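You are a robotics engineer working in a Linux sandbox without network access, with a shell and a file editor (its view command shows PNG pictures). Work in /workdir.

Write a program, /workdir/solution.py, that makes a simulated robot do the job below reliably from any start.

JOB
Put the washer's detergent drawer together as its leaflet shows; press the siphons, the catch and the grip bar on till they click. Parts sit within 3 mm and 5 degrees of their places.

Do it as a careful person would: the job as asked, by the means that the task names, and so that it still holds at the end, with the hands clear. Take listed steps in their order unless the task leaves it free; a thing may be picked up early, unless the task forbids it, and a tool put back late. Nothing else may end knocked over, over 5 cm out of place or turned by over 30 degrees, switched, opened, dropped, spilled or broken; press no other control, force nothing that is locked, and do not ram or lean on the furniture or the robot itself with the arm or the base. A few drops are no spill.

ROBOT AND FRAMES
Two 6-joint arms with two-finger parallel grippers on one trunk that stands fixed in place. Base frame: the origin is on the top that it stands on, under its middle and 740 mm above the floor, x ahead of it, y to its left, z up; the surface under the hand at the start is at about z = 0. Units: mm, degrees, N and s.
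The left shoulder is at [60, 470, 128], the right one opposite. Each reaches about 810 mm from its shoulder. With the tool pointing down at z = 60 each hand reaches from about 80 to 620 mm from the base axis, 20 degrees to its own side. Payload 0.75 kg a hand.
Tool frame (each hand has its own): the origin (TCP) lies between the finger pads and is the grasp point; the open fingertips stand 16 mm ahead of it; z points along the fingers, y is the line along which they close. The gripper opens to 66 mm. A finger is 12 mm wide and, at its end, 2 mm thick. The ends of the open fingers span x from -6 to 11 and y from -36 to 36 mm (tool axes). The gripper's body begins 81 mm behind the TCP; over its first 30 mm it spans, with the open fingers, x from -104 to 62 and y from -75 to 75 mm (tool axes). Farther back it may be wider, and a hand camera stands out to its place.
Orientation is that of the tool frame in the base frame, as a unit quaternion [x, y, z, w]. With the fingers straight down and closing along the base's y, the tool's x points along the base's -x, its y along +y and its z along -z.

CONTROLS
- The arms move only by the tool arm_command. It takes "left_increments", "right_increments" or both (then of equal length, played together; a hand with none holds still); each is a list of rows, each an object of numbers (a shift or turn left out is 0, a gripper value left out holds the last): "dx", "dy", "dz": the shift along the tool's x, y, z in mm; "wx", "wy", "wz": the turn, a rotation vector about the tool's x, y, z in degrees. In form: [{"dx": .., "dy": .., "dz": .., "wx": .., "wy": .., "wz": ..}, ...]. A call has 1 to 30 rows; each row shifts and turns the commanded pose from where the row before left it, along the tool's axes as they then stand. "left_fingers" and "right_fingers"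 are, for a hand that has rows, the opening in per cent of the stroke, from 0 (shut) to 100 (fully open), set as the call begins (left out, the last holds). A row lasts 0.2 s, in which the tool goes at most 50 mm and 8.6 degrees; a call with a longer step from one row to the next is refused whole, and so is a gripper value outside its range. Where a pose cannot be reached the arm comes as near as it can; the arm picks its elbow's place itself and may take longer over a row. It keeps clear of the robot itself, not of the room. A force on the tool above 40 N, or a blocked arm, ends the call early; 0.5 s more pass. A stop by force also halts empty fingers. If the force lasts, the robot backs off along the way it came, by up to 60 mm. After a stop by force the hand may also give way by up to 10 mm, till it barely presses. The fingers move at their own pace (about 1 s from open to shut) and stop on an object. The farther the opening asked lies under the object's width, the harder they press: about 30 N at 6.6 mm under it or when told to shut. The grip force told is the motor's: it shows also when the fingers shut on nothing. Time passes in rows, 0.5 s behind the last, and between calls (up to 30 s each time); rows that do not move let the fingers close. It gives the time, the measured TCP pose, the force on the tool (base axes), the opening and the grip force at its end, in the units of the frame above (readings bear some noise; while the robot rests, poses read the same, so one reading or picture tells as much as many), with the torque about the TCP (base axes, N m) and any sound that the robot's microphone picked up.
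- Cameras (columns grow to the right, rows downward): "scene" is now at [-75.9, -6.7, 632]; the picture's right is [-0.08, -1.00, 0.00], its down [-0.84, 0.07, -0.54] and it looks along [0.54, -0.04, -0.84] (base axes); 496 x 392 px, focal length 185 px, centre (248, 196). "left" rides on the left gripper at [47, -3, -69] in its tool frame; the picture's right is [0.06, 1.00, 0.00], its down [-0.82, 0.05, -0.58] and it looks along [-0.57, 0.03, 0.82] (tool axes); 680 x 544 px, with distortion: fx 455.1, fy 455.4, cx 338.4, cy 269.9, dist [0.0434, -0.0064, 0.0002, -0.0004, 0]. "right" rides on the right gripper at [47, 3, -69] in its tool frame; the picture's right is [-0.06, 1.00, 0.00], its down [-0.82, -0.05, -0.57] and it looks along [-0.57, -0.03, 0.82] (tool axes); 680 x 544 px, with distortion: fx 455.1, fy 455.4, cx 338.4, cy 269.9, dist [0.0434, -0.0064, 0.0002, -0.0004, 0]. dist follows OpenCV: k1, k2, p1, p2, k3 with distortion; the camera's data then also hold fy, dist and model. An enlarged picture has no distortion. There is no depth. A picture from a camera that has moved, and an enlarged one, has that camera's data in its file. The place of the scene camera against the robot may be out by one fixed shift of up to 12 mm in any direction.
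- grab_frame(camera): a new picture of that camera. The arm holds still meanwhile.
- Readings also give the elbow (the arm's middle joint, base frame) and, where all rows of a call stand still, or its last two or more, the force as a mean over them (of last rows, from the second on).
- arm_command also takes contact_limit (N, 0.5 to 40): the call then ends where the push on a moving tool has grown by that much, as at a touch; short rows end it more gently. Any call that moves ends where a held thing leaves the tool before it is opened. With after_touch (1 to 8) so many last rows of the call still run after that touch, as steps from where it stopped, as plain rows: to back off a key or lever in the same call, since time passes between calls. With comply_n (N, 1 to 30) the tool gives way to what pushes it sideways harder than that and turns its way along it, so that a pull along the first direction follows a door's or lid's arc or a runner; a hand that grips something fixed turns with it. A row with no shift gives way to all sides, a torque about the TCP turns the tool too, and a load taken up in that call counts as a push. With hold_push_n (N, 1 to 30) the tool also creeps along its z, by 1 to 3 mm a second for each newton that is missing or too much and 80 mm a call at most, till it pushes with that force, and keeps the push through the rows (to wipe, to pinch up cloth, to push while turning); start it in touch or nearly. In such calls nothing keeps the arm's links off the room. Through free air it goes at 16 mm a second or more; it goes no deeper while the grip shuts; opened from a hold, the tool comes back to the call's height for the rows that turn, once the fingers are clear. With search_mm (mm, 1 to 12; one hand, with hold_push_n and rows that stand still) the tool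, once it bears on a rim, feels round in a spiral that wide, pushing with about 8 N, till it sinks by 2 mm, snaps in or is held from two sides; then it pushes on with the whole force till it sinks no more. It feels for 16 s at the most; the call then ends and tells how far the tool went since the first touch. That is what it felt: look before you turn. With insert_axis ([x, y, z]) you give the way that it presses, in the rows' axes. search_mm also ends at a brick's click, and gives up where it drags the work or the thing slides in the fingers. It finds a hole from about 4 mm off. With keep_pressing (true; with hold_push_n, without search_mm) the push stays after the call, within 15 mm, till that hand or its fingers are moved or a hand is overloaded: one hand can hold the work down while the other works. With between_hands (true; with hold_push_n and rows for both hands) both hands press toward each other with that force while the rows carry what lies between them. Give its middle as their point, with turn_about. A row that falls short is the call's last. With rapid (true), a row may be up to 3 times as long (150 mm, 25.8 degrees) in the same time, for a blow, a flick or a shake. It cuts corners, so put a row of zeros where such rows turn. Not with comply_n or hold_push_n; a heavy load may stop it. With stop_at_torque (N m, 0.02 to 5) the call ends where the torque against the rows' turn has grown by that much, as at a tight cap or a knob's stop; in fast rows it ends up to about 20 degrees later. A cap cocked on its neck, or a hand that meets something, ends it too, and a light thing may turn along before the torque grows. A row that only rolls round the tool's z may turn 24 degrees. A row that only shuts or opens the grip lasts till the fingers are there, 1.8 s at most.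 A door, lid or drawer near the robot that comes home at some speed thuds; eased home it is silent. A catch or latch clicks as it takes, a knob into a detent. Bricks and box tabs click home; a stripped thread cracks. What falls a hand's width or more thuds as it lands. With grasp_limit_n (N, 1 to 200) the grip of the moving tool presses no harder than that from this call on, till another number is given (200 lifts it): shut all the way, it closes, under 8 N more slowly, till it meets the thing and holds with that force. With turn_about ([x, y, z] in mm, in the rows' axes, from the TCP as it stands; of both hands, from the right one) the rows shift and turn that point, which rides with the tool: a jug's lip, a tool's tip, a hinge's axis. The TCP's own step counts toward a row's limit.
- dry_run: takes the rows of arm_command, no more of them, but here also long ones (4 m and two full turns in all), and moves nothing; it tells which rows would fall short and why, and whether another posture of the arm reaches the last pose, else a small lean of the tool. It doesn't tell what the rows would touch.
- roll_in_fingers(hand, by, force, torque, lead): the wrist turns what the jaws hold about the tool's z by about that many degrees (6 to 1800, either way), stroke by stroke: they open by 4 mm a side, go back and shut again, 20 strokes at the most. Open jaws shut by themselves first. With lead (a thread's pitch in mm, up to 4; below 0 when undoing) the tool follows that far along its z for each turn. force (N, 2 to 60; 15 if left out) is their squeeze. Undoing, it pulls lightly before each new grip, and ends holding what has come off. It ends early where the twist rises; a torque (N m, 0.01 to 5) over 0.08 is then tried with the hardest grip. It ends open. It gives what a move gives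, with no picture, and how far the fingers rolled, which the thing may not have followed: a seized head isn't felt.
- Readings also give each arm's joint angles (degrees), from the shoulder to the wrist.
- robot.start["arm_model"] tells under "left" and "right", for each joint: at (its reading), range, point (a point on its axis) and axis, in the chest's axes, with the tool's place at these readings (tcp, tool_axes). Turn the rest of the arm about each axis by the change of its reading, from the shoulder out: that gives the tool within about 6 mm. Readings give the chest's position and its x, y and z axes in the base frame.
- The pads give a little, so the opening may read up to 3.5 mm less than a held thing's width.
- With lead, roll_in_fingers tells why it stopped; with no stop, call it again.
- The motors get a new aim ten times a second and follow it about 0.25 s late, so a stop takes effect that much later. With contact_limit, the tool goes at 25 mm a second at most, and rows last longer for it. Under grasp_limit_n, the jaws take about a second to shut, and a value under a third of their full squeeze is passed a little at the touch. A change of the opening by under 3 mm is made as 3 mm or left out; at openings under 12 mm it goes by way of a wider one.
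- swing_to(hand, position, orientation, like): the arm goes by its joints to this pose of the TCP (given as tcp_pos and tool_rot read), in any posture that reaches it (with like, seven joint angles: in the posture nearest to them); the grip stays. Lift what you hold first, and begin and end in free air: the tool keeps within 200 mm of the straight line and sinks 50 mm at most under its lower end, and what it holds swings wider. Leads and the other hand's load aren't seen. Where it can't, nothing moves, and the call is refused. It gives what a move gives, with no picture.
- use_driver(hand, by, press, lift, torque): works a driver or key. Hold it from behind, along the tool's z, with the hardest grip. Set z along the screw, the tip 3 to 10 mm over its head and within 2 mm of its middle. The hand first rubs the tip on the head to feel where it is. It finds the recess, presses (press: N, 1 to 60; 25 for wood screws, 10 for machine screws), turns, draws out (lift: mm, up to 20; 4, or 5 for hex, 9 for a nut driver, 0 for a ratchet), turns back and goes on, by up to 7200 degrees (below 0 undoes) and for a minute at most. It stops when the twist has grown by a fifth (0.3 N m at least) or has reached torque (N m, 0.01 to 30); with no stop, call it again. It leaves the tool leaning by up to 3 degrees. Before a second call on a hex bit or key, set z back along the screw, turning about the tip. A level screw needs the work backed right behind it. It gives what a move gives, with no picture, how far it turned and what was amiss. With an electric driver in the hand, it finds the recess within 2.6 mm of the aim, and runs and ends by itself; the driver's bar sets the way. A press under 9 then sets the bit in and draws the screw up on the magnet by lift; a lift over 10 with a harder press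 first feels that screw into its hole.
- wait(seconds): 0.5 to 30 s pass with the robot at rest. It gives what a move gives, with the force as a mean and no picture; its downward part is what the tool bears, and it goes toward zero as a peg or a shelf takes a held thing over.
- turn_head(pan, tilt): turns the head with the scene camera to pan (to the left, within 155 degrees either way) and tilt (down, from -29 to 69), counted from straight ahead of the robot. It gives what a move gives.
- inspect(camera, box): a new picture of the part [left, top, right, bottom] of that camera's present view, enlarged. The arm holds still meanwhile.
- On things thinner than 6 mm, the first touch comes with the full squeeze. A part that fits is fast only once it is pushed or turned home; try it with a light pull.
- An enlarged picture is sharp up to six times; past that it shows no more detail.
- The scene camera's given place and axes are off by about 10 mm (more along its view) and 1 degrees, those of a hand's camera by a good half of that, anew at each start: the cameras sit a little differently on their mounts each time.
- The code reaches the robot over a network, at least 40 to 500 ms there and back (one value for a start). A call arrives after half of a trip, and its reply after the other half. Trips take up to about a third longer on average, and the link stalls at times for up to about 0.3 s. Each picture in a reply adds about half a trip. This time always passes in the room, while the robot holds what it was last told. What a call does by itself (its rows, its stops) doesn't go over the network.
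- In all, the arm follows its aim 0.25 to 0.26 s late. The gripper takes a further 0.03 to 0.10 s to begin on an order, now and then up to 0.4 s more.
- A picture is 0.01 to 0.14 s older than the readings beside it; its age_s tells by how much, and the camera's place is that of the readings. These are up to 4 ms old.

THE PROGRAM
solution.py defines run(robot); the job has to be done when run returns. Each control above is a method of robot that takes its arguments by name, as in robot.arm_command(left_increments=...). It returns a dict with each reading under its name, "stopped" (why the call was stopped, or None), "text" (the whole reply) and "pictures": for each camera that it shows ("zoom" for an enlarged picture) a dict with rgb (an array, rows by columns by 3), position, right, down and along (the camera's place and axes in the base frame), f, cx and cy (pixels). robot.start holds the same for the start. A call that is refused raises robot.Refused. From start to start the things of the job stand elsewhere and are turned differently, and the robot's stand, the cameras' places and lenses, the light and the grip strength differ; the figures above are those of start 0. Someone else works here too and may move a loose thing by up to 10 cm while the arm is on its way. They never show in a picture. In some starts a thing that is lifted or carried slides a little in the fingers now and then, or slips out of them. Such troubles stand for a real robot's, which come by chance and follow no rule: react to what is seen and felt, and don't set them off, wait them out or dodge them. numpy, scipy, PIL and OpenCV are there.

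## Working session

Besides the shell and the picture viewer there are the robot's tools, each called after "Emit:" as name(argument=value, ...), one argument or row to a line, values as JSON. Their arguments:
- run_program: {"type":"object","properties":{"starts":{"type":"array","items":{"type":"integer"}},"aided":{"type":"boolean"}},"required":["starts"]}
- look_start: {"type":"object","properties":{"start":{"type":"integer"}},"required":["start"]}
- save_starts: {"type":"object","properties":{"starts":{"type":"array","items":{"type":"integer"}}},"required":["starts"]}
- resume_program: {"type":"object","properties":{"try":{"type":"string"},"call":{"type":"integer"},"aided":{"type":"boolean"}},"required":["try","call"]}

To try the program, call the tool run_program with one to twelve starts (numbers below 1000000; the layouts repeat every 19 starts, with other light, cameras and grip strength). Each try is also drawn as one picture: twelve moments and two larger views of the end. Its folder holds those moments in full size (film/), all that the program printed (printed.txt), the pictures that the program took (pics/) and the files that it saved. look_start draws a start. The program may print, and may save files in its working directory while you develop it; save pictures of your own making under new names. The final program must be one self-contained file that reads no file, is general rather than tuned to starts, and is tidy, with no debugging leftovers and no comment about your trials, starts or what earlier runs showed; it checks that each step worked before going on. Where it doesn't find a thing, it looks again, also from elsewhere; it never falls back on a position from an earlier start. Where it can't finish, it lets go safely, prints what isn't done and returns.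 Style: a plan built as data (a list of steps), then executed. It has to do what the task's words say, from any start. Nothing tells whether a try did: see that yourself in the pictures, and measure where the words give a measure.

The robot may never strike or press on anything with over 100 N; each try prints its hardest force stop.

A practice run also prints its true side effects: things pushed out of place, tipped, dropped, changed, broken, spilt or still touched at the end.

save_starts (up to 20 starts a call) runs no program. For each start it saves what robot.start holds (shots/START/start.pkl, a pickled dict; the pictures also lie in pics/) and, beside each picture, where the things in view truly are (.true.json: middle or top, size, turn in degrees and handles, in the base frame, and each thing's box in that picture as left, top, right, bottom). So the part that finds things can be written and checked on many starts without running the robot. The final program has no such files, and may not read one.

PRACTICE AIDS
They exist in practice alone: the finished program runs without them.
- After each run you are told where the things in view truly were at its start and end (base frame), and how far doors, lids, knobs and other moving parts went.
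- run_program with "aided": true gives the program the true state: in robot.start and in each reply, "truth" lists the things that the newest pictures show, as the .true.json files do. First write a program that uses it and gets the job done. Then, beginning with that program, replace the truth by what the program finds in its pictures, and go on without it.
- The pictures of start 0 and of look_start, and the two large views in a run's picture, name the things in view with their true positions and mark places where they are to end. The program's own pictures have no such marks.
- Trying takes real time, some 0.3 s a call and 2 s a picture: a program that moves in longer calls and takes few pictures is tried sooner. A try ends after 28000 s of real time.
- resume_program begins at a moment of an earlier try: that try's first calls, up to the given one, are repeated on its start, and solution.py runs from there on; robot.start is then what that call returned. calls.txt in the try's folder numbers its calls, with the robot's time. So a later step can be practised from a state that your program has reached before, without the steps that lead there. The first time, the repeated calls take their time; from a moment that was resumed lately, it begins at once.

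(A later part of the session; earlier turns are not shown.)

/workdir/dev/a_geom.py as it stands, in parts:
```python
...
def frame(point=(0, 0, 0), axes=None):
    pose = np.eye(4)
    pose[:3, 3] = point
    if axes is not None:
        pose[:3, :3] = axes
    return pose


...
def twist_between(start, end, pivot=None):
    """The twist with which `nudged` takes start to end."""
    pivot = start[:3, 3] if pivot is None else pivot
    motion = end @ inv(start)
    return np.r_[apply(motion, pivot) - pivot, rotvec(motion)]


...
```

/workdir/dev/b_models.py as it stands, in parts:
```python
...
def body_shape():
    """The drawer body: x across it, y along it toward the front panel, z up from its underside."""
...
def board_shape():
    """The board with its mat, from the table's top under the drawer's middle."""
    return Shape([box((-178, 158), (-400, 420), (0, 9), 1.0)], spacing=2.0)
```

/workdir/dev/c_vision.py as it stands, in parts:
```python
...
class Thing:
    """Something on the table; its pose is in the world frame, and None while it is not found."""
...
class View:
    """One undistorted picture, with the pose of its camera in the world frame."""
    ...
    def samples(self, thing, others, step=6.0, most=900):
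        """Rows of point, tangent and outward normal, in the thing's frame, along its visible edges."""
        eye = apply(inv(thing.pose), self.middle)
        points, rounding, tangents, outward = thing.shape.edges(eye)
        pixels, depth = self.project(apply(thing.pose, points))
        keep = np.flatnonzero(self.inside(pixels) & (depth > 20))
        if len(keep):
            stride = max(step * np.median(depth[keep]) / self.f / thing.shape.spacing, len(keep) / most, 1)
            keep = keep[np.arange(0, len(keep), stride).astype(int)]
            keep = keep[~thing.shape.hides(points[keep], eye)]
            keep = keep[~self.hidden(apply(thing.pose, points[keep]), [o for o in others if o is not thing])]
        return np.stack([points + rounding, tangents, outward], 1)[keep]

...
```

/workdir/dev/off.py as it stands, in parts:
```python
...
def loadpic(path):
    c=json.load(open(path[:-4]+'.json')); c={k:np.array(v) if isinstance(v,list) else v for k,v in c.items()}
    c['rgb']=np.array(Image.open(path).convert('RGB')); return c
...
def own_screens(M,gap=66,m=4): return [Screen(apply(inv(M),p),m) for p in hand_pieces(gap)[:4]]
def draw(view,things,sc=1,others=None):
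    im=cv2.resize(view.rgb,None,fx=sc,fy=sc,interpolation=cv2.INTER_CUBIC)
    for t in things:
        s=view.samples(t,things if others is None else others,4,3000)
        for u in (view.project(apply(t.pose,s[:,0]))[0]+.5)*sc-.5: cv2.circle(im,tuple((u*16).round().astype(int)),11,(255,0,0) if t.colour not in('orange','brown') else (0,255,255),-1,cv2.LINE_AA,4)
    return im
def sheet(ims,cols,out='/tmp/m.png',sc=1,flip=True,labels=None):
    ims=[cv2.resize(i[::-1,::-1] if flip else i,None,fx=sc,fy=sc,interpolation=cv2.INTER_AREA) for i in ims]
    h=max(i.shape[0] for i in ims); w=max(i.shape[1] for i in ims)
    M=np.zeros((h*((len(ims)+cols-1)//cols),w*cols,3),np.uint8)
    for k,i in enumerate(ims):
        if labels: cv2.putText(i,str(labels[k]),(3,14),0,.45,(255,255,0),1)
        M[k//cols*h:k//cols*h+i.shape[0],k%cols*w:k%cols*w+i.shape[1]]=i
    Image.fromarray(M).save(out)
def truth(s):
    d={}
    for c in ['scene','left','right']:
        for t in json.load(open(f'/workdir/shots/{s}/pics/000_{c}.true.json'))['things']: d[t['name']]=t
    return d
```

```bash
cd /workdir; cat dev/off.py dev/k0.py dev/mont.py dev/bundle.py; cat /tmp/t.py
```

```text
# offline helpers
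import json,glob,sys,pickle,time,os
from PIL import Image
for f in sorted(glob.glob('/workdir/dev/[a-z]_*.py')): exec(compile(open(f).read(),f,'exec'))
np.set_printoptions(precision=2,suppress=True,linewidth=200)
def loadpic(path):
    c=json.load(open(path[:-4]+'.json')); c={k:np.array(v) if isinstance(v,list) else v for k,v in c.items()}
    c['rgb']=np.array(Image.open(path).convert('RGB')); return c
def startmount(s,h):
    d=pickle.load(open(f'/workdir/shots/{s}/start.pkl','rb')); return inv(tool_pose(d,h))@camera_pose(d['pictures'][h])
def own_screens(M,gap=66,m=4): return [Screen(apply(inv(M),p),m) for p in hand_pieces(gap)[:4]]
def draw(view,things,sc=1,others=None):
    im=cv2.resize(view.rgb,None,fx=sc,fy=sc,interpolation=cv2.INTER_CUBIC)
    for t in things:
        s=view.samples(t,things if others is None else others,4,3000)
        for u in (view.project(apply(t.pose,s[:,0]))[0]+.5)*sc-.5: cv2.circle(im,tuple((u*16).round().astype(int)),11,(255,0,0) if t.colour not in('orange','brown') else (0,255,255),-1,cv2.LINE_AA,4)
    return im
def sheet(ims,cols,out='/tmp/m.png',sc=1,flip=True,labels=None):
    ims=[cv2.resize(i[::-1,::-1] if flip else i,None,fx=sc,fy=sc,interpolation=cv2.INTER_AREA) for i in ims]
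    h=max(i.shape[0] for i in ims); w=max(i.shape[1] for i in ims)
    M=np.zeros((h*((len(ims)+cols-1)//cols),w*cols,3),np.uint8)
    for k,i in enumerate(ims):
        if labels: cv2.putText(i,str(labels[k]),(3,14),0,.45,(255,255,0),1)
        M[k//cols*h:k//cols*h+i.shape[0],k%cols*w:k%cols*w+i.shape[1]]=i
    Image.fromarray(M).save(out)
def truth(s):
    d={}
    for c in ['scene','left','right']:
        for t in json.load(open(f'/workdir/shots/{s}/pics/000_{c}.true.json'))['things']: d[t['name']]=t
    return d
import numpy as np, cv2
from scipy.spatial.transform import Rotation as Rot
np.set_printoptions(precision=2,suppress=True,linewidth=200)
def rot(v): return cv2.Rodrigues(np.radians(np.asarray(v,float)))[0]
def rotvec(R): return np.degrees(Rot.from_matrix(R[:3,:3]).as_rotvec())
def Rx(a): return rot([a,0,0])
def Ry(a): return rot([0,a,0])
def Rz(a): return rot([0,0,a])
def frame(p=(0,0,0),R=None):
    T=np.eye(4); T[:3,3]=p
    if R is not None: T[:3,:3]=R
    return T
def inv(T): return frame(-T[:3,:3].T@T[:3,3],T[:3,:3].T)
DOWN=np.diag([-1.,1,-1])
LO=np.array([-175,-104,2,-175,-105,-175.]); HI=np.array([175,70,178,175,126,175.])
UP,FORE,HAND,CR=np.hypot(300,60),300.,200.,np.degrees(np.arctan2(60,300))
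def fk(h,q):
    s=1 if h=='right' else -1
    A=Rz(s*q[0]); F=A@Ry(q[1]+q[2]); R=F@Rz(s*q[3])@Ry(q[4])@Rz(s*q[5])
    return frame(np.array([60,-470*s,128.])+UP*(A@Ry(q[1]+CR))[:,2]+FORE*F[:,2]+HAND*R[:,2],R)
def ik(h,T,near=None):
    s=1 if h=='right' else -1
    w=T[:3,3]-HAND*T[:3,2]-[60,-470*s,128.]; d=np.linalg.norm(w)
    if d>UP+FORE-1 or d<30: return None
    az=np.degrees(np.arctan2(w[1],w[0])); b=np.degrees(np.arctan2(np.hypot(*w[:2]),w[2]))
    a1=np.degrees(np.arccos((UP**2+d*d-FORE**2)/(2*UP*d))); a2=np.degrees(np.arccos((FORE**2+d*d-UP**2)/(2*FORE*d)))
    q2=b-a1-CR; W=(Rz(az)@Ry(b+a2)).T@T[:3,:3]
    q=np.array([s*az,q2,b+a2-q2,s*np.degrees(np.arctan2(W[1,2],W[0,2])),np.degrees(np.arccos(np.clip(W[2,2],-1,1))),s*np.degrees(np.arctan2(W[2,1],-W[2,0]))])
    return q if (q>LO).all() and (q<HI).all() else None
def tcp(r,h): return frame(r[h+'_tcp_pos'],Rot.from_quat(r[h+'_tool_rot']).as_matrix())
def camT(c):
    U,_,V=np.linalg.svd(np.stack([c['right'],c['down'],c['along']],1)); return frame(c['position'],U@V)
def row(A,B):
    d=inv(A)@B; return dict(zip(('dx','dy','dz','wx','wy','wz'),map(float,[*d[:3,3],*rotvec(d)])))
class B:
    def __init__(s,robot):
        s.robot=robot; s.r=robot.start; s.cmd={h:tcp(s.r,h) for h in ('left','right')}
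        s.M={h:inv(tcp(s.r,h))@camT(s.r['pictures'][h]) for h in s.cmd}
    def play(s,h,Ts,**k):
        rs=[row(a,b) for a,b in zip([s.cmd[h]]+Ts,Ts)]; s.cmd[h]=Ts[-1]
        while rs:
            s.r=s.robot.arm_command(**{h+'_increments':rs[:30]},**k); rs=rs[30:]
            if s.r['stopped']: print('STOP',s.r['stopped'])
    def go(s,h,T,**k):
        q0,q1=ik(h,s.cmd[h]),ik(h,T)
        if q1 is None: print('unreachable',T[:3,3]); return False
        n=1
        while True:
            Ts=[fk(h,q0+(q1-q0)*i/n) for i in range(n+1)]
            if all(np.linalg.norm(a[:3,3]-b[:3,3])<45 and np.linalg.norm(rotvec(inv(a)@b))<8 for a,b in zip(Ts,Ts[1:])): break
            n+=1
        s.play(h,Ts[1:]+[Ts[-1]],**k); return True
    def look_pose(s,h,P,dist,az,el):
        a,e=np.radians([az,el])
        z=np.array([np.cos(a)*np.cos(e),np.sin(a)*np.cos(e),-np.sin(e)])
        x=np.array([-np.sin(a),np.cos(a),0]); y=np.cross(z,x)
        return frame(np.array(P)-dist*z,np.stack([x,y,z],1))@inv(s.M[h])
    def zoom(s,h,P,w):
        C=tcp(s.r,h)@s.M[h]; d=(inv(C)@[*P,1])[:3]
        u,v=338.4+455*d[0]/d[2],269.9+455*d[1]/d[2]; a=max(57,min(339,w/2*455/d[2])); b=a*.8
        u=min(max(u,a),680-a); v=min(max(v,b),544-b)
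        return s.robot.inspect(camera=h,box=[int(u-a),int(v-b),int(u+a),int(v+b)])
import sys,glob
from PIL import Image, ImageDraw
# usage: mont.py out cols rot scale files...
out=sys.argv[1]; cols=int(sys.argv[2]); rot=int(sys.argv[3]); sc=float(sys.argv[4]); fs=sys.argv[5:]
ims=[Image.open(f).convert('RGB').rotate(rot) for f in fs]
ims=[i.resize((int(i.width*sc),int(i.height*sc)),Image.LANCZOS) for i in ims]
w=max(i.width for i in ims); h=max(i.height for i in ims)
M=Image.new('RGB',(w*cols,h*((len(ims)+cols-1)//cols)))
for k,i in enumerate(ims):
    ImageDraw.Draw(i).text((3,3),fs[k].split('/')[-1],fill=(255,255,0))
    M.paste(i,((k%cols)*w,(k//cols)*h))
M.save(out)
exec(open('/workdir/dev/a_geom.py').read()); exec(open('/workdir/dev/v0.py').read())
def group(ids,D):
    pics=[Pic(D%i) for i in ids]; G=[]
    for p in pics:
        if G and norm(G[-1][0].read[:3,3]-p.read[:3,3])<5: G[-1].append(p)
        else: G.append([p])
    return G
def pts_for(shape,base,eye):
    """points of `shape` with the topology of `base`"""
    rows=shape.raw_creases(); shape.creases=rows[base.mask]
    p,r,t,o=shape.edges(eye); return p+r
import builtins
_spread=spread; _ring=ring; COUNTS=[]; MODE=['free']; POS=[0]
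def spread(low,high,spacing):
    c=max(1,int(round((high-low)/spacing)))
    if MODE[0]=='rec': COUNTS.append(c)
    if MODE[0]=='play': c=COUNTS[POS[0]]; POS[0]+=1
    return low+(np.arange(c)+.5)*(high-low)/c
def ring(radius,z,x=0.,y=0.,spacing=.8):
    n=4*int(2+np.pi*radius/spacing/2)
    if MODE[0]=='rec': COUNTS.append(n)
    if MODE[0]=='play': n=COUNTS[POS[0]]; POS[0]+=1
    a=np.linspace(0,2*np.pi,n,endpoint=False); out=np.stack([np.cos(a),np.sin(a),0*a],1)
    return out*radius+[x,y,z],np.cross(UP,out)
def bundle(make,par,fixed,obs,sched=(10,8,6,5,4,3,3),sigma=2.0):
    """obs: list of [pic,T] with T the part's pose in that pic's world"""
    names=[n for n in par if n not in fixed]
    for reach in sched:
        H=np.eye(len(names))*(reach/3/sigma)**2; g=np.zeros(len(names)); keep=[]; tot=[]
        base=make(par); rows=base.raw_creases(); mask=base.free_creases(rows)
        for ob in obs:
            pic,T=ob; eye=apply(inv(T),pic.T[:3,3])
            def P_of(pp,mode):
                MODE[0]=mode; POS[0]=0
                if mode=='rec': COUNTS.clear()
                s=make(pp); s.creases=s.raw_creases()[mask]; p,r,t,o=s.edges(eye); MODE[0]='free'; return p+r,s
            P0,s0=P_of(par,'rec'); k,P,t,o=samples(pic,s0,T,4)
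            if len(k)<20: continue
            W=apply(T,P); uv,n,e,s=match(pic,W,t@T[:3,:3].T,reach); piv=W.mean(0); J=jac(pic,W,n,piv)
            A=np.zeros((len(k),len(names)))
            for j,nm in enumerate(names):
                P1,_=P_of({**par,nm:par[nm]+1e-4},'play')
                if len(P1)==len(P0): A[:,j]=(J[:,:3]*(((P1-P0)[k]/1e-4)@T[:3,:3].T)).sum(1)
            w=s/(1+(e/(reach/3))**2); Hp=J.T@(J*w[:,None])+np.eye(6)*.05; X=J.T@(A*w[:,None]); gp=J.T@(w*e)
            H+=A.T@(A*w[:,None])-X.T@np.linalg.solve(Hp,X); g+=A.T@(w*e)-X.T@np.linalg.solve(Hp,gp)
            keep.append((ob,Hp,X,gp,piv)); tot.append((s*np.exp(-.5*e**2/1.5**2)).mean())
        d=np.linalg.solve(H,g)
        for nm,v in zip(names,d): par[nm]+=v
        for ob,Hp,X,gp,piv in keep: ob[1]=nudged(ob[1],np.linalg.solve(Hp,gp-X@d),piv)
    sd=np.sqrt(np.diag(np.linalg.inv(H)))
    print(' '.join(f'{n}={par[n]:.2f}'+('?' if s>.2 else '') for n,s in zip(names,sd))); print('scores',np.array(tot))
    return par
exec(open('/workdir/dev/off.py').read())
body=Thing('body',body_shape(),'white'); board=Thing('board',board_shape())
out={}
for s in [0,1,2,3,4,5,7,9,10,15,18]:
    D=f'/workdir/runs/009_start{s}/'; log=pickle.load(open(D+'log.pkl','rb')); fs=sorted(glob.glob(D+'pics/*zoom.png'))
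    c=truth(s)['detergent drawer board']['centre']; board.pose=frame([c[0]+10,c[1]-10,0]); body.pose=frame([c[0]+10,c[1]-10,11])
    res=[]; t0=time.time()
    for (h,pc,r,cmd),f in zip(log,fs):
        p=loadpic(f); M=startmount(s,h); v=View(p,camera_pose(pc),own_screens(M),[.93,1,1.08])
        sc=place_camera(v,[body,board],[body,board],12,4.5)
        res.append((h,f,camera_pose(pc),v.pose,sc,M,r))
    print(s,np.array([r[4] for r in res]),round((time.time()-t0)/len(res),2)); out[s]=res
pickle.dump(out,open('/tmp/loc.pkl','wb'))
```

```bash
cd /workdir; python3 - <<'E'
import re
s=open('dev/c_vision.py').read()
s=s.replace("keep = keep[np.arange(0, len(keep), stride).astype(int)]","keep = keep[np.arange(0, len(keep) - 0.5, stride).astype(int)]")
open('dev/c_vision.py','w').write(s)
E
cp /tmp/t.py dev/loc9.py; time python3 dev/loc9.py; cat dev/v0.py; sed -n 60,100p solution.py
```

```text
0 [0.83 0.88 0.76 0.76 0.84 0.92 0.79 0.9  0.87 0.84 0.87 0.78 0.68 0.84 0.83 0.69 0.91 0.89] 0.23
1 [0.85 0.86 0.8  0.79 0.78 0.88 0.79 0.79 0.89 0.83 0.88 0.76 0.68 0.88 0.81 0.77 0.87 0.88] 0.21
2 [0.84 0.89 0.79 0.67 0.82 0.89 0.77 0.9  0.86 0.84 0.9  0.76 0.79 0.83 0.88 0.69 0.89 0.88] 0.22
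3 [0.82 0.83 0.79 0.79 0.81 0.9  0.74 0.9  0.85 0.84 0.88 0.77 0.8  0.84 0.87 0.8  0.73 0.85] 0.23
4 [0.84 0.86 0.76 0.81 0.62 0.79 0.73 0.83 0.87 0.84 0.87 0.77 0.79 0.83 0.85 0.74 0.9  0.85] 0.21
5 [0.82 0.78 0.69 0.76 0.57 0.76 0.68 0.41 0.89 0.84 0.87 0.79 0.68 0.81 0.85 0.75 0.91 0.88] 0.21
7 [0.71 0.8  0.63 0.65 0.61 0.75 0.75 0.71 0.87 0.62 0.64 0.52 0.51 0.54 0.61 0.67 0.89 0.86] 0.22
9 [0.82 0.82 0.77 0.69 0.82 0.88 0.74 0.89 0.86 0.85 0.88 0.78 0.81 0.84 0.72 0.76 0.61 0.85] 0.24
10 [0.82 0.78 0.79 0.8  0.73 0.77 0.8  0.89 0.9  0.76 0.65 0.53 0.65 0.63 0.65 0.75 0.44 0.89] 0.23
15 [0.83 0.9  0.81 0.79 0.84 0.92 0.73 0.88 0.9  0.87 0.83 0.69 0.57 0.83 0.8  0.81 0.92 0.88] 0.24
18 [0.78 0.78 0.78 0.64 0.58 0.92 0.8  0.92 0.87 0.83 0.86 0.78 0.75 0.84 0.79 0.78 0.86 0.82] 0.23
# first tracker, for measuring the parts
import json,glob,sys
from PIL import Image
np.set_printoptions(precision=2,suppress=True,linewidth=200)
class Pic:
        c=json.load(open(path[:-4]+'.json')); s.rgb=np.array(Image.open(path).convert('RGB')); s.path=path
        U,_,V=np.linalg.svd(np.stack([c['right'],c['down'],c['along']],1)); s.read=frame(c['position'],U@V)
        s.T=s.read.copy(); s.f=c['f']; s.c=np.array([c['cx'],c['cy']])-0.5
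        s.img=cv2.GaussianBlur(s.rgb.astype(np.float32),(0,0),1.0)
        s.dark=cv2.dilate((cv2.GaussianBlur(s.rgb.max(2),(0,0),2)<24).astype(np.uint8),np.ones((13,13)))
    def px(s,P,T=None):
        C=apply(inv(s.T if T is None else T),P); return s.c+s.f*C[:,:2]/C[:,2:],C
def samples(pic,shape,T,step=5):
    eye=apply(inv(T),pic.T[:3,3]); p,r,t,o=shape.edges(eye)
    uv,C=pic.px(apply(T,p+r)); h,w=pic.rgb.shape[:2]
    k=np.flatnonzero((C[:,2]>10)&(uv>4).all(1)&(uv<[w-5,h-5]).all(1))
    if len(k): k=k[::max(1,int(step/(pic.f/np.median(C[k,2]))/shape.spacing))]
    k=k[~shape.hides(p[k],eye)]
    k=k[pic.dark[uv[k,1].astype(int),uv[k,0].astype(int)]==0]
    return k,(p+r)[k],t[k],o[k]
def match(pic,P,t,reach):
    uv,C=pic.px(P); d=pic.px(P+0.1*t)[0]-uv; ln=np.linalg.norm(d,axis=1)/(0.1*pic.f/C[:,2]); d=unit(d); n=d[:,::-1]*[1,-1]
    L=int(reach)+2; off=np.arange(-L,L+1)
    prof=0
    for a in (-2.5,0,2.5):
        g=((uv+a*d)[:,None]+off[None,:,None]*n[:,None]).astype(np.float32)
        prof=prof+cv2.remap(pic.img,g,None,cv2.INTER_LINEAR,borderMode=cv2.BORDER_REPLICATE)/3
    g=np.linalg.norm(prof[:,2:]-prof[:,:-2],axis=2)/2/1.73
    pk=(g[:,1:-1]>=g[:,:-2])&(g[:,1:-1]>g[:,2:]); s=g[:,1:-1]**2/(g[:,1:-1]**2+2.5**2)*pk
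    j=(s*np.exp(-.5*(off[2:-2]/(.6*reach))**2)).argmax(1); i=np.arange(len(j))
    a,b,c=g[i,j],g[i,j+1],g[i,j+2]
    return uv,n,off[2:-2][j]+np.clip(.5*(a-c)/(a-2*b+c-1e-6),-.5,.5),s[i,j]*(ln>.3)
def jac(pic,P,n,piv):
    C=apply(inv(pic.T),P)
    g=(np.c_[n,-(n*C[:,:2]).sum(1)/C[:,2]]*pic.f/C[:,2:])@pic.T[:3,:3].T
    return np.c_[g,np.radians(np.cross(P-piv,g))]
def track(pic,shape,T,sched=(24,16,12,8,6,4,3,3),sig=(8,8,8,3,3,3)):
    T0=T
    for reach in sched:
        k,P,t,o=samples(pic,shape,T,8 if reach>6 else 5)
        if len(k)<10: return T,0
        W=apply(T,P); uv,n,e,s=match(pic,W,t@T[:3,:3].T,reach); piv=W.mean(0); J=jac(pic,W,n,piv)
        x=np.zeros(6); pr=np.diag(1/np.array(sig,float)**2)*reach**2/4
        for it in range(4):
            w=s/(1+((e-J@x)/(reach/(3+it)))**2)
            x=np.linalg.solve(J.T@(J*w[:,None])+pr,J.T@(w*e))
        T=nudged(T,x,piv)
    return T,float((s*np.exp(-.5*e**2/1.5**2)).mean())
def search(pics,shape,T,span=(14,3)):
    """shift hypotheses in the picture plane, then refine"""
    pic=pics[0]; rng=np.random.default_rng(0); res=[]
    for i in range(span[0]):
        tw=np.r_[pic.T[:3,:3]@(rng.normal(size=3)*[1,1,.3]*span[1]),0,0,0]*(i>0)
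        T1,sc=track(pic,shape,nudged(T,tw),(40,30,24,16,12,8,6,4,3,3)); res.append((sc,i,T1))
    res.sort(reverse=True); return res[0][2],res[0][0]
def draw(pic,items,sc=1):
    im=cv2.resize(pic.rgb,None,fx=sc,fy=sc,interpolation=cv2.INTER_CUBIC)
    for shape,T in items:
        k,P,t,o=samples(pic,shape,T,4)
        if not len(k): continue
        for u in (pic.px(apply(T,P))[0]+.5)*sc-.5: cv2.circle(im,tuple((u*16).round().astype(int)),11,(255,0,0),-1,cv2.LINE_AA,4)
    return im
def sheet(ims,cols,out='/tmp/m.png',sc=1,flip=True):
    ims=[cv2.resize(i[::-1,::-1] if flip else i,None,fx=sc,fy=sc,interpolation=cv2.INTER_AREA) for i in ims]
    h=max(i.shape[0] for i in ims); w=max(i.shape[1] for i in ims)
    M=np.zeros((h*((len(ims)+cols-1)//cols),w*cols,3),np.uint8)
    for k,i in enumerate(ims): M[k//cols*h:k//cols*h+i.shape[0],k%cols*w:k%cols*w+i.shape[1]]=i
    Image.fromarray(M).save(out)
def pnp(pic,pts,uvs,flipped=True):
    h,w=pic.rgb.shape[:2]; uvs=np.array(uvs,float)
    if flipped: uvs=[w-1,h-1]-uvs
    K=np.array([[pic.f,0,pic.c[0]],[0,pic.f,pic.c[1]],[0,0,1]])
    ok,r,t=cv2.solvePnP(np.array(pts,float),uvs,K,None,flags=cv2.SOLVEPNP_SQPNP)
    return pic.T@frame(t.ravel(),cv2.Rodrigues(r)[0])
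def back(pic,T,uv,axis,val,flipped=True):
    h,w=pic.rgb.shape[:2]; uv=np.array(uv,float)
    if flipped: uv=[w-1,h-1]-uv
    C=inv(T)@pic.T; d=C[:3,:3]@np.r_[(uv-pic.c)/pic.f,1]
    return C[:3,3]+d*(val-C[axis,3])/d[axis]
        u,v=338.4+455*d[0]/d[2],269.9+455*d[1]/d[2]; a=max(57,min(339,w/2*455/d[2])); b=a*.8
        u=min(max(u,a),680-a); v=min(max(v,b),544-b)
        return s.robot.inspect(camera=h,box=[int(u-a),int(v-b),int(u+a),int(v+b)])
import pickle
def run(robot):
    b=B(robot); log=[]
    park={'left':frame([250,400,300],DOWN),'right':frame([250,-400,300],DOWN)}
    b.go('right',park['right'])
    for h,s in (('left',1),('right',-1)):
        for P,dist,az,el in [((370,20,40),380,-45,55),((370,20,40),330,0,60),((370,20,40),330,-90,50),((370,20,40),300,-125,60),((370,60,40),300,30,70),
              ((440,330,10),440,0,65),((440,330,10),420,-60,62),((440,330,10),400,55,60),((220,100,10),400,-70,70)]:
            T=b.look_pose(h,(P[0],s*P[1],P[2]),dist,s*az,el)
            if not b.go(h,T): continue
            b.play(h,[b.cmd[h]]*2)
            c=robot.inspect(camera=h,box=[0,0,680,544])['pictures']['zoom']
            log.append((h,{k:v for k,v in c.items() if k!='rgb'},{k:v for k,v in b.r.items() if k not in('pictures','text')},b.cmd[h]))
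        b.go(h,park[h])
    pickle.dump(log,open('log.pkl','wb'))
real	0m45.110s
user	1m6.481s
sys	0m0.372s
```

```bash
cd /workdir; cat > /tmp/t2.py <<'E'
exec(open('/workdir/dev/off.py').read())
out=pickle.load(open('/tmp/loc.pkl','rb'))
body=Thing('body',body_shape(),'white'); board=Thing('board',board_shape())
ims=[];lab=[]
for s,idx in ((0,range(9)),(7,(9,11,12)),(10,(11,13,16)),(5,(4,))):
    c=truth(s)['detergent drawer board']['centre']; board.pose=frame([c[0]+10,c[1]-10,0]); body.pose=frame([c[0]+10,c[1]-10,11])
    for i in idx:
        h,f,C,T,sc,M,r=out[s][i]
        v=View(loadpic(f),T,own_screens(M),[1,1,1]); ims.append(draw(v,[body,board])); lab.append(f'{s} {i} {sc:.2f}')
sheet(ims,4,sc=0.7,labels=lab)
for s in (0,1,7,10):
    print(s)
    for h,f,C,T,sc,M,r in out[s]:
        print(h[0],round(sc,2),twist_between(C,T),np.array(r[h+'_joint angles'])[[0,1,3,4,5,6]])
E
python3 /tmp/t2.py
```

```text
0
l 0.83 [ 4.19  0.95 -1.95 -1.6  -0.57 -1.41] [ 60.2   6.1  73.2   0.1 101.9  11.9]
l 0.88 [-0.03  0.93 -0.79 -1.57 -0.82 -1.25] [ 65.6  31.3  38.7   4.7 111.4  63.7]
l 0.76 [ 2.22 -2.14 -1.51 -0.7  -1.42 -1.53] [ 41.8  11.9  76.6   3.6  89.5 -51.8]
l 0.76 [-0.25 -5.62  0.49 -0.45 -1.33 -1.47] [ 45.9  41.5  25.6  -5.5 113.4 -84.4]
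l 0.84 [-2.17  0.59 -1.74 -1.49 -1.22 -0.84] [ 55.4  39.4  31.2  16.1 111.4  87.6]
l 0.92 [-2.1   2.79 -3.56 -0.68 -1.98 -1.09] [ 27.3  -8.4  80.5   6.2 116.9  26.1]
l 0.79 [ 0.58  5.66 -1.83  0.02 -1.5  -1.52] [  3.7  -7.8  83.5  -5.  107.5 -61. ]
l 0.9 [-7.72 -0.02 -2.11 -0.46 -2.44 -1.33] [ 40.    6.7  70.5   5.6 101.8  92.5]
l 0.87 [ 4.52 -3.1   1.47 -1.2   0.01 -1.29] [ 66.2  -0.4  77.5  -1.3 118.3  -7.4]
r 0.84 [11.12 -8.78  3.61 -3.11  0.51  4.28] [ 60.2   4.3  74.1  -0.2 102.   12. ]
r 0.87 [ 5.26 -5.72  1.98 -2.63 -0.01  3.94] [ 65.7  31.9  38.5   4.6 111.6  63.7]
r 0.78 [ 9.61 -5.48  3.31 -3.76  0.46  4.76] [ 41.4  12.2  75.9   3.7  90.  -51.9]
r 0.68 [ 7.19 -1.53 -2.62 -3.88  1.32  3.41] [ 45.9  42.2  25.1  -5.5 113.7 -84.5]
r 0.84 [-0.51 -2.39 -1.75 -2.19 -0.93  4.06] [ 55.4  40.   30.5  16.  111.7  87.9]
r 0.83 [ 4.77 -3.85  6.02 -2.31  1.72  3.98] [ 28.1  -7.2  79.5   6.  117.   26.9]
r 0.69 [ 5.8  -7.74  5.83 -2.12  3.02  3.84] [  3.7  -7.2  83.1  -5.4 107.9 -61.1]
r 0.91 [-2.33 -0.74 -1.02 -2.91 -0.31  4.37] [ 40.5   7.3  70.    5.4 102.1  93.1]
r 0.89 [11.02 -5.34  9.03 -3.2   0.76  3.73] [ 66.1   0.   77.2  -1.3 118.5  -7.7]
1
l 0.85 [ 2.76 -0.19  0.02 -0.91 -2.48 -2.02] [ 60.    6.   73.    0.2 101.8  11.8]
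l 0.86 [-5.03 -1.22 -0.26 -1.51 -2.51 -1.49] [ 65.3  31.3  38.7   4.6 111.7  63.5]
l 0.8 [ 2.21 -3.58  1.39  0.78 -3.5  -2.41] [ 41.   11.7  76.6   4.3  89.4 -52.3]
l 0.79 [-1.5  -8.45  4.29  0.68 -3.5  -1.77] [ 45.6  39.4  29.8  -4.8 111.1 -84.3]
l 0.78 [-8.11 -8.11 -2.46 -0.33 -2.87 -1.05] [ 55.2  39.4  30.4  16.4 111.8  87.8]
l 0.88 [-5.19  0.54 -2.39  1.07 -3.24 -1.34] [ 26.8  -8.   80.1   6.2 117.3  26. ]
l 0.79 [-1.57  3.34  3.33  2.85 -2.35 -1.94] [  3.2  -7.8  83.8  -4.7 107.3 -61.1]
l 0.79 [-4.11 -7.49 -1.75  1.08 -2.96 -2.05] [ 40.    6.8  70.5   5.8 101.7  92.8]
l 0.89 [ 4.04 -3.46  3.93 -0.98 -1.92 -1.79] [ 66.   -0.5  77.5  -1.1 118.1  -7.4]
r 0.83 [ 5.98 -5.19 -2.83  3.54  5.85 -1.92] [ 60.1   5.1  72.8  -0.3 102.4  11.8]
r 0.88 [10.13 -9.19  2.44  2.14  5.83 -1.09] [ 65.3  33.3  36.4   4.6 112.7  63.4]
r 0.76 [-0.9  -1.83 -6.5   5.19  4.17 -3.07] [ 41.7  12.5  75.6   3.4  90.1 -51.6]
r 0.68 [ 1.49 -5.25 -6.71  4.3   4.39 -1.18] [ 45.7  41.3  26.6  -5.3 112.9 -84.5]
r 0.88 [  9.93 -12.24   3.62   2.92   5.62  -1.2 ] [ 55.5  38.7  32.8  15.5 110.5  87.3]
r 0.81 [-9.12 10.19 -5.56  2.92  0.99 -0.89] [ 27.5  -8.4  80.4   5.5 117.3  26.2]
r 0.77 [  0.02  -6.35 -12.07   7.07  -0.28  -1.51] [  4.2  -7.8  83.   -5.6 108.2 -61. ]
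r 0.87 [ 0.44 -8.28  1.63  4.38  3.99 -1.79] [ 40.4   7.5  70.3   5.2 101.9  92.7]
r 0.88 [ 1.96 -0.72 -0.62  2.12  5.55 -1.9 ] [ 66.1   0.2  77.1  -1.5 118.4  -7.4]
7
l 0.71 [  3.93 -10.47  -5.54  -1.91  -0.57  -2.45] [ 60.2   6.   73.4   0.  101.2  12. ]
l 0.8 [ 7.21 -4.76 -6.89 -1.98 -0.88 -2.36] [ 65.6  31.9  38.    4.7 111.7  63.8]
l 0.63 [ -5.52 -11.31  -3.89  -1.54  -1.27  -2.26] [ 41.6  11.8  76.7   3.8  89.5 -51.6]
l 0.65 [-14.68  -2.24  -8.6   -2.61  -1.58  -2.13] [ 45.8  40.5  27.7  -5.3 112.2 -84.1]
l 0.61 [ 3.9  -2.34 -3.18 -2.13 -1.24 -1.97] [ 55.4  39.7  30.9  16.  111.2  87.8]
l 0.75 [ 8.06 -6.24 -7.56 -1.34 -1.62 -2.14] [ 27.   -7.8  80.1   6.  116.8  26. ]
l 0.75 [-1.2  -9.5  -6.2  -0.82 -1.78 -2.57] [  3.7  -7.6  83.3  -5.2 107.6 -61.1]
l 0.71 [11.11 -7.5  -8.38  0.29 -1.03 -1.57] [ 40.3   7.3  69.7   5.5 102.   93. ]
l 0.87 [ -0.66 -13.75  -7.22  -1.8    0.39  -2.31] [ 66.3  -0.2  77.4  -1.3 118.3  -7.2]
r 0.62 [-0.14  7.86  1.72 -0.12 -3.73 -1.75] [ 60.4   4.5  74.   -0.1 101.6  12.1]
r 0.64 [  0.42   0.93 -16.09   0.05  -4.09  -2.81] [ 65.9  33.   36.4   4.5 112.5  64.1]
r 0.52 [ 0.42  5.28 -1.51 -2.41 -3.74 -1.46] [ 41.5  11.8  76.6   3.8  89.7 -51.8]
r 0.51 [-2.07  4.67 -6.74 -0.23 -3.65 -2.46] [ 45.7  40.   29.3  -5.  111.3 -84.2]
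r 0.54 [ 0.77  3.22 -4.26 -0.09 -1.74 -2.33] [ 55.6  40.3  29.   15.8 112.4  88. ]
r 0.61 [-12.59   9.08  17.05  -3.17  -3.14  -2.65] [ 28.4  -8.4  80.5   5.7 117.   27.2]
r 0.67 [ 9.17 -3.64  0.96 -3.82 -1.49 -1.58] [  3.7  -7.8  83.9  -5.4 107.4 -61.2]
r 0.89 [-7.39  5.11 -7.43 -1.76 -4.16 -2.13] [ 40.5   7.5  70.1   5.1 102.2  93.2]
r 0.86 [  1.61  12.9  -13.43  -0.37  -5.02  -2.05] [ 66.4   0.   77.2  -1.3 118.4  -7.2]
10
l 0.82 [ 5.98 -2.39 -3.64 -0.45  1.42 -1.38] [ 60.    6.5  72.6  -0.1 102.   11.9]
l 0.78 [ 8.85  0.21 -2.26  0.5   1.75 -1.77] [ 65.6  32.5  37.    4.7 112.4  64. ]
l 0.79 [ 3.19 -5.06 -4.89 -1.32  1.05 -1.17] [ 41.4  11.8  76.4   3.8  89.7 -51.7]
l 0.8 [ 0.47 -3.64 -6.77 -1.15  1.26 -1.86] [ 45.7  41.9  25.   -5.1 113.8 -84.5]
l 0.73 [ 6.67  5.43 -3.55 -0.86  1.55 -1.79] [ 55.3  39.7  30.9  15.9 111.4  87.8]
l 0.77 [-6.85  3.45 -5.6  -1.94 -0.45 -2.12] [ 27.8  -8.2  80.1   5.8 117.   26.7]
l 0.8 [ 5.68  0.12 -6.95 -2.14  0.19 -1.61] [  3.7  -7.8  83.5  -5.2 107.5 -61.3]
l 0.89 [ 0.39  6.87 -3.98 -1.06  1.05 -1.6 ] [ 40.    6.9  70.5   5.5 101.9  92.7]
l 0.9 [ 7.82 -2.84 -1.95 -0.43  2.54 -1.49] [ 66.2  -0.3  77.5  -1.3 118.3  -7.2]
r 0.76 [ 7.34  4.15 -7.21 -0.89 -1.56  2.21] [ 60.1   4.7  73.7  -0.2 102.1  11.8]
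r 0.65 [  7.09 -23.31   0.21   1.96  -0.65   4.79] [ 65.5  32.1  37.7   4.6 112.1  63.7]
r 0.53 [-0.84  6.41  6.95 -3.33 -2.7   3.27] [ 41.5  12.2  76.1   3.5  89.9 -51.8]
r 0.65 [-5.85  6.2  -2.15 -1.52 -1.53  1.42] [ 46.   42.2  24.3  -5.9 114.2 -84.5]
r 0.63 [-0.91  4.14 -7.1  -1.22 -1.8   1.66] [ 55.5  39.6  30.9  15.8 111.7  87.7]
r 0.65 [-13.18  -1.07  -9.09  -1.55  -2.77   2.17] [ 27.6  -7.8  80.4   5.7 116.6  26.4]
r 0.75 [ 0.19  3.81 -6.51 -2.14 -0.1   1.93] [  3.5  -7.6  83.4  -5.7 107.6 -61.3]
r 0.44 [ 10.73  35.41 -13.89 -10.24  -1.1    3.23] [ 40.4   7.4  69.8   5.2 102.2  93. ]
r 0.89 [20.11  5.35  1.09 -0.79  1.56  1.95] [ 66.4  -0.1  77.4  -1.6 118.4  -7.5]
```

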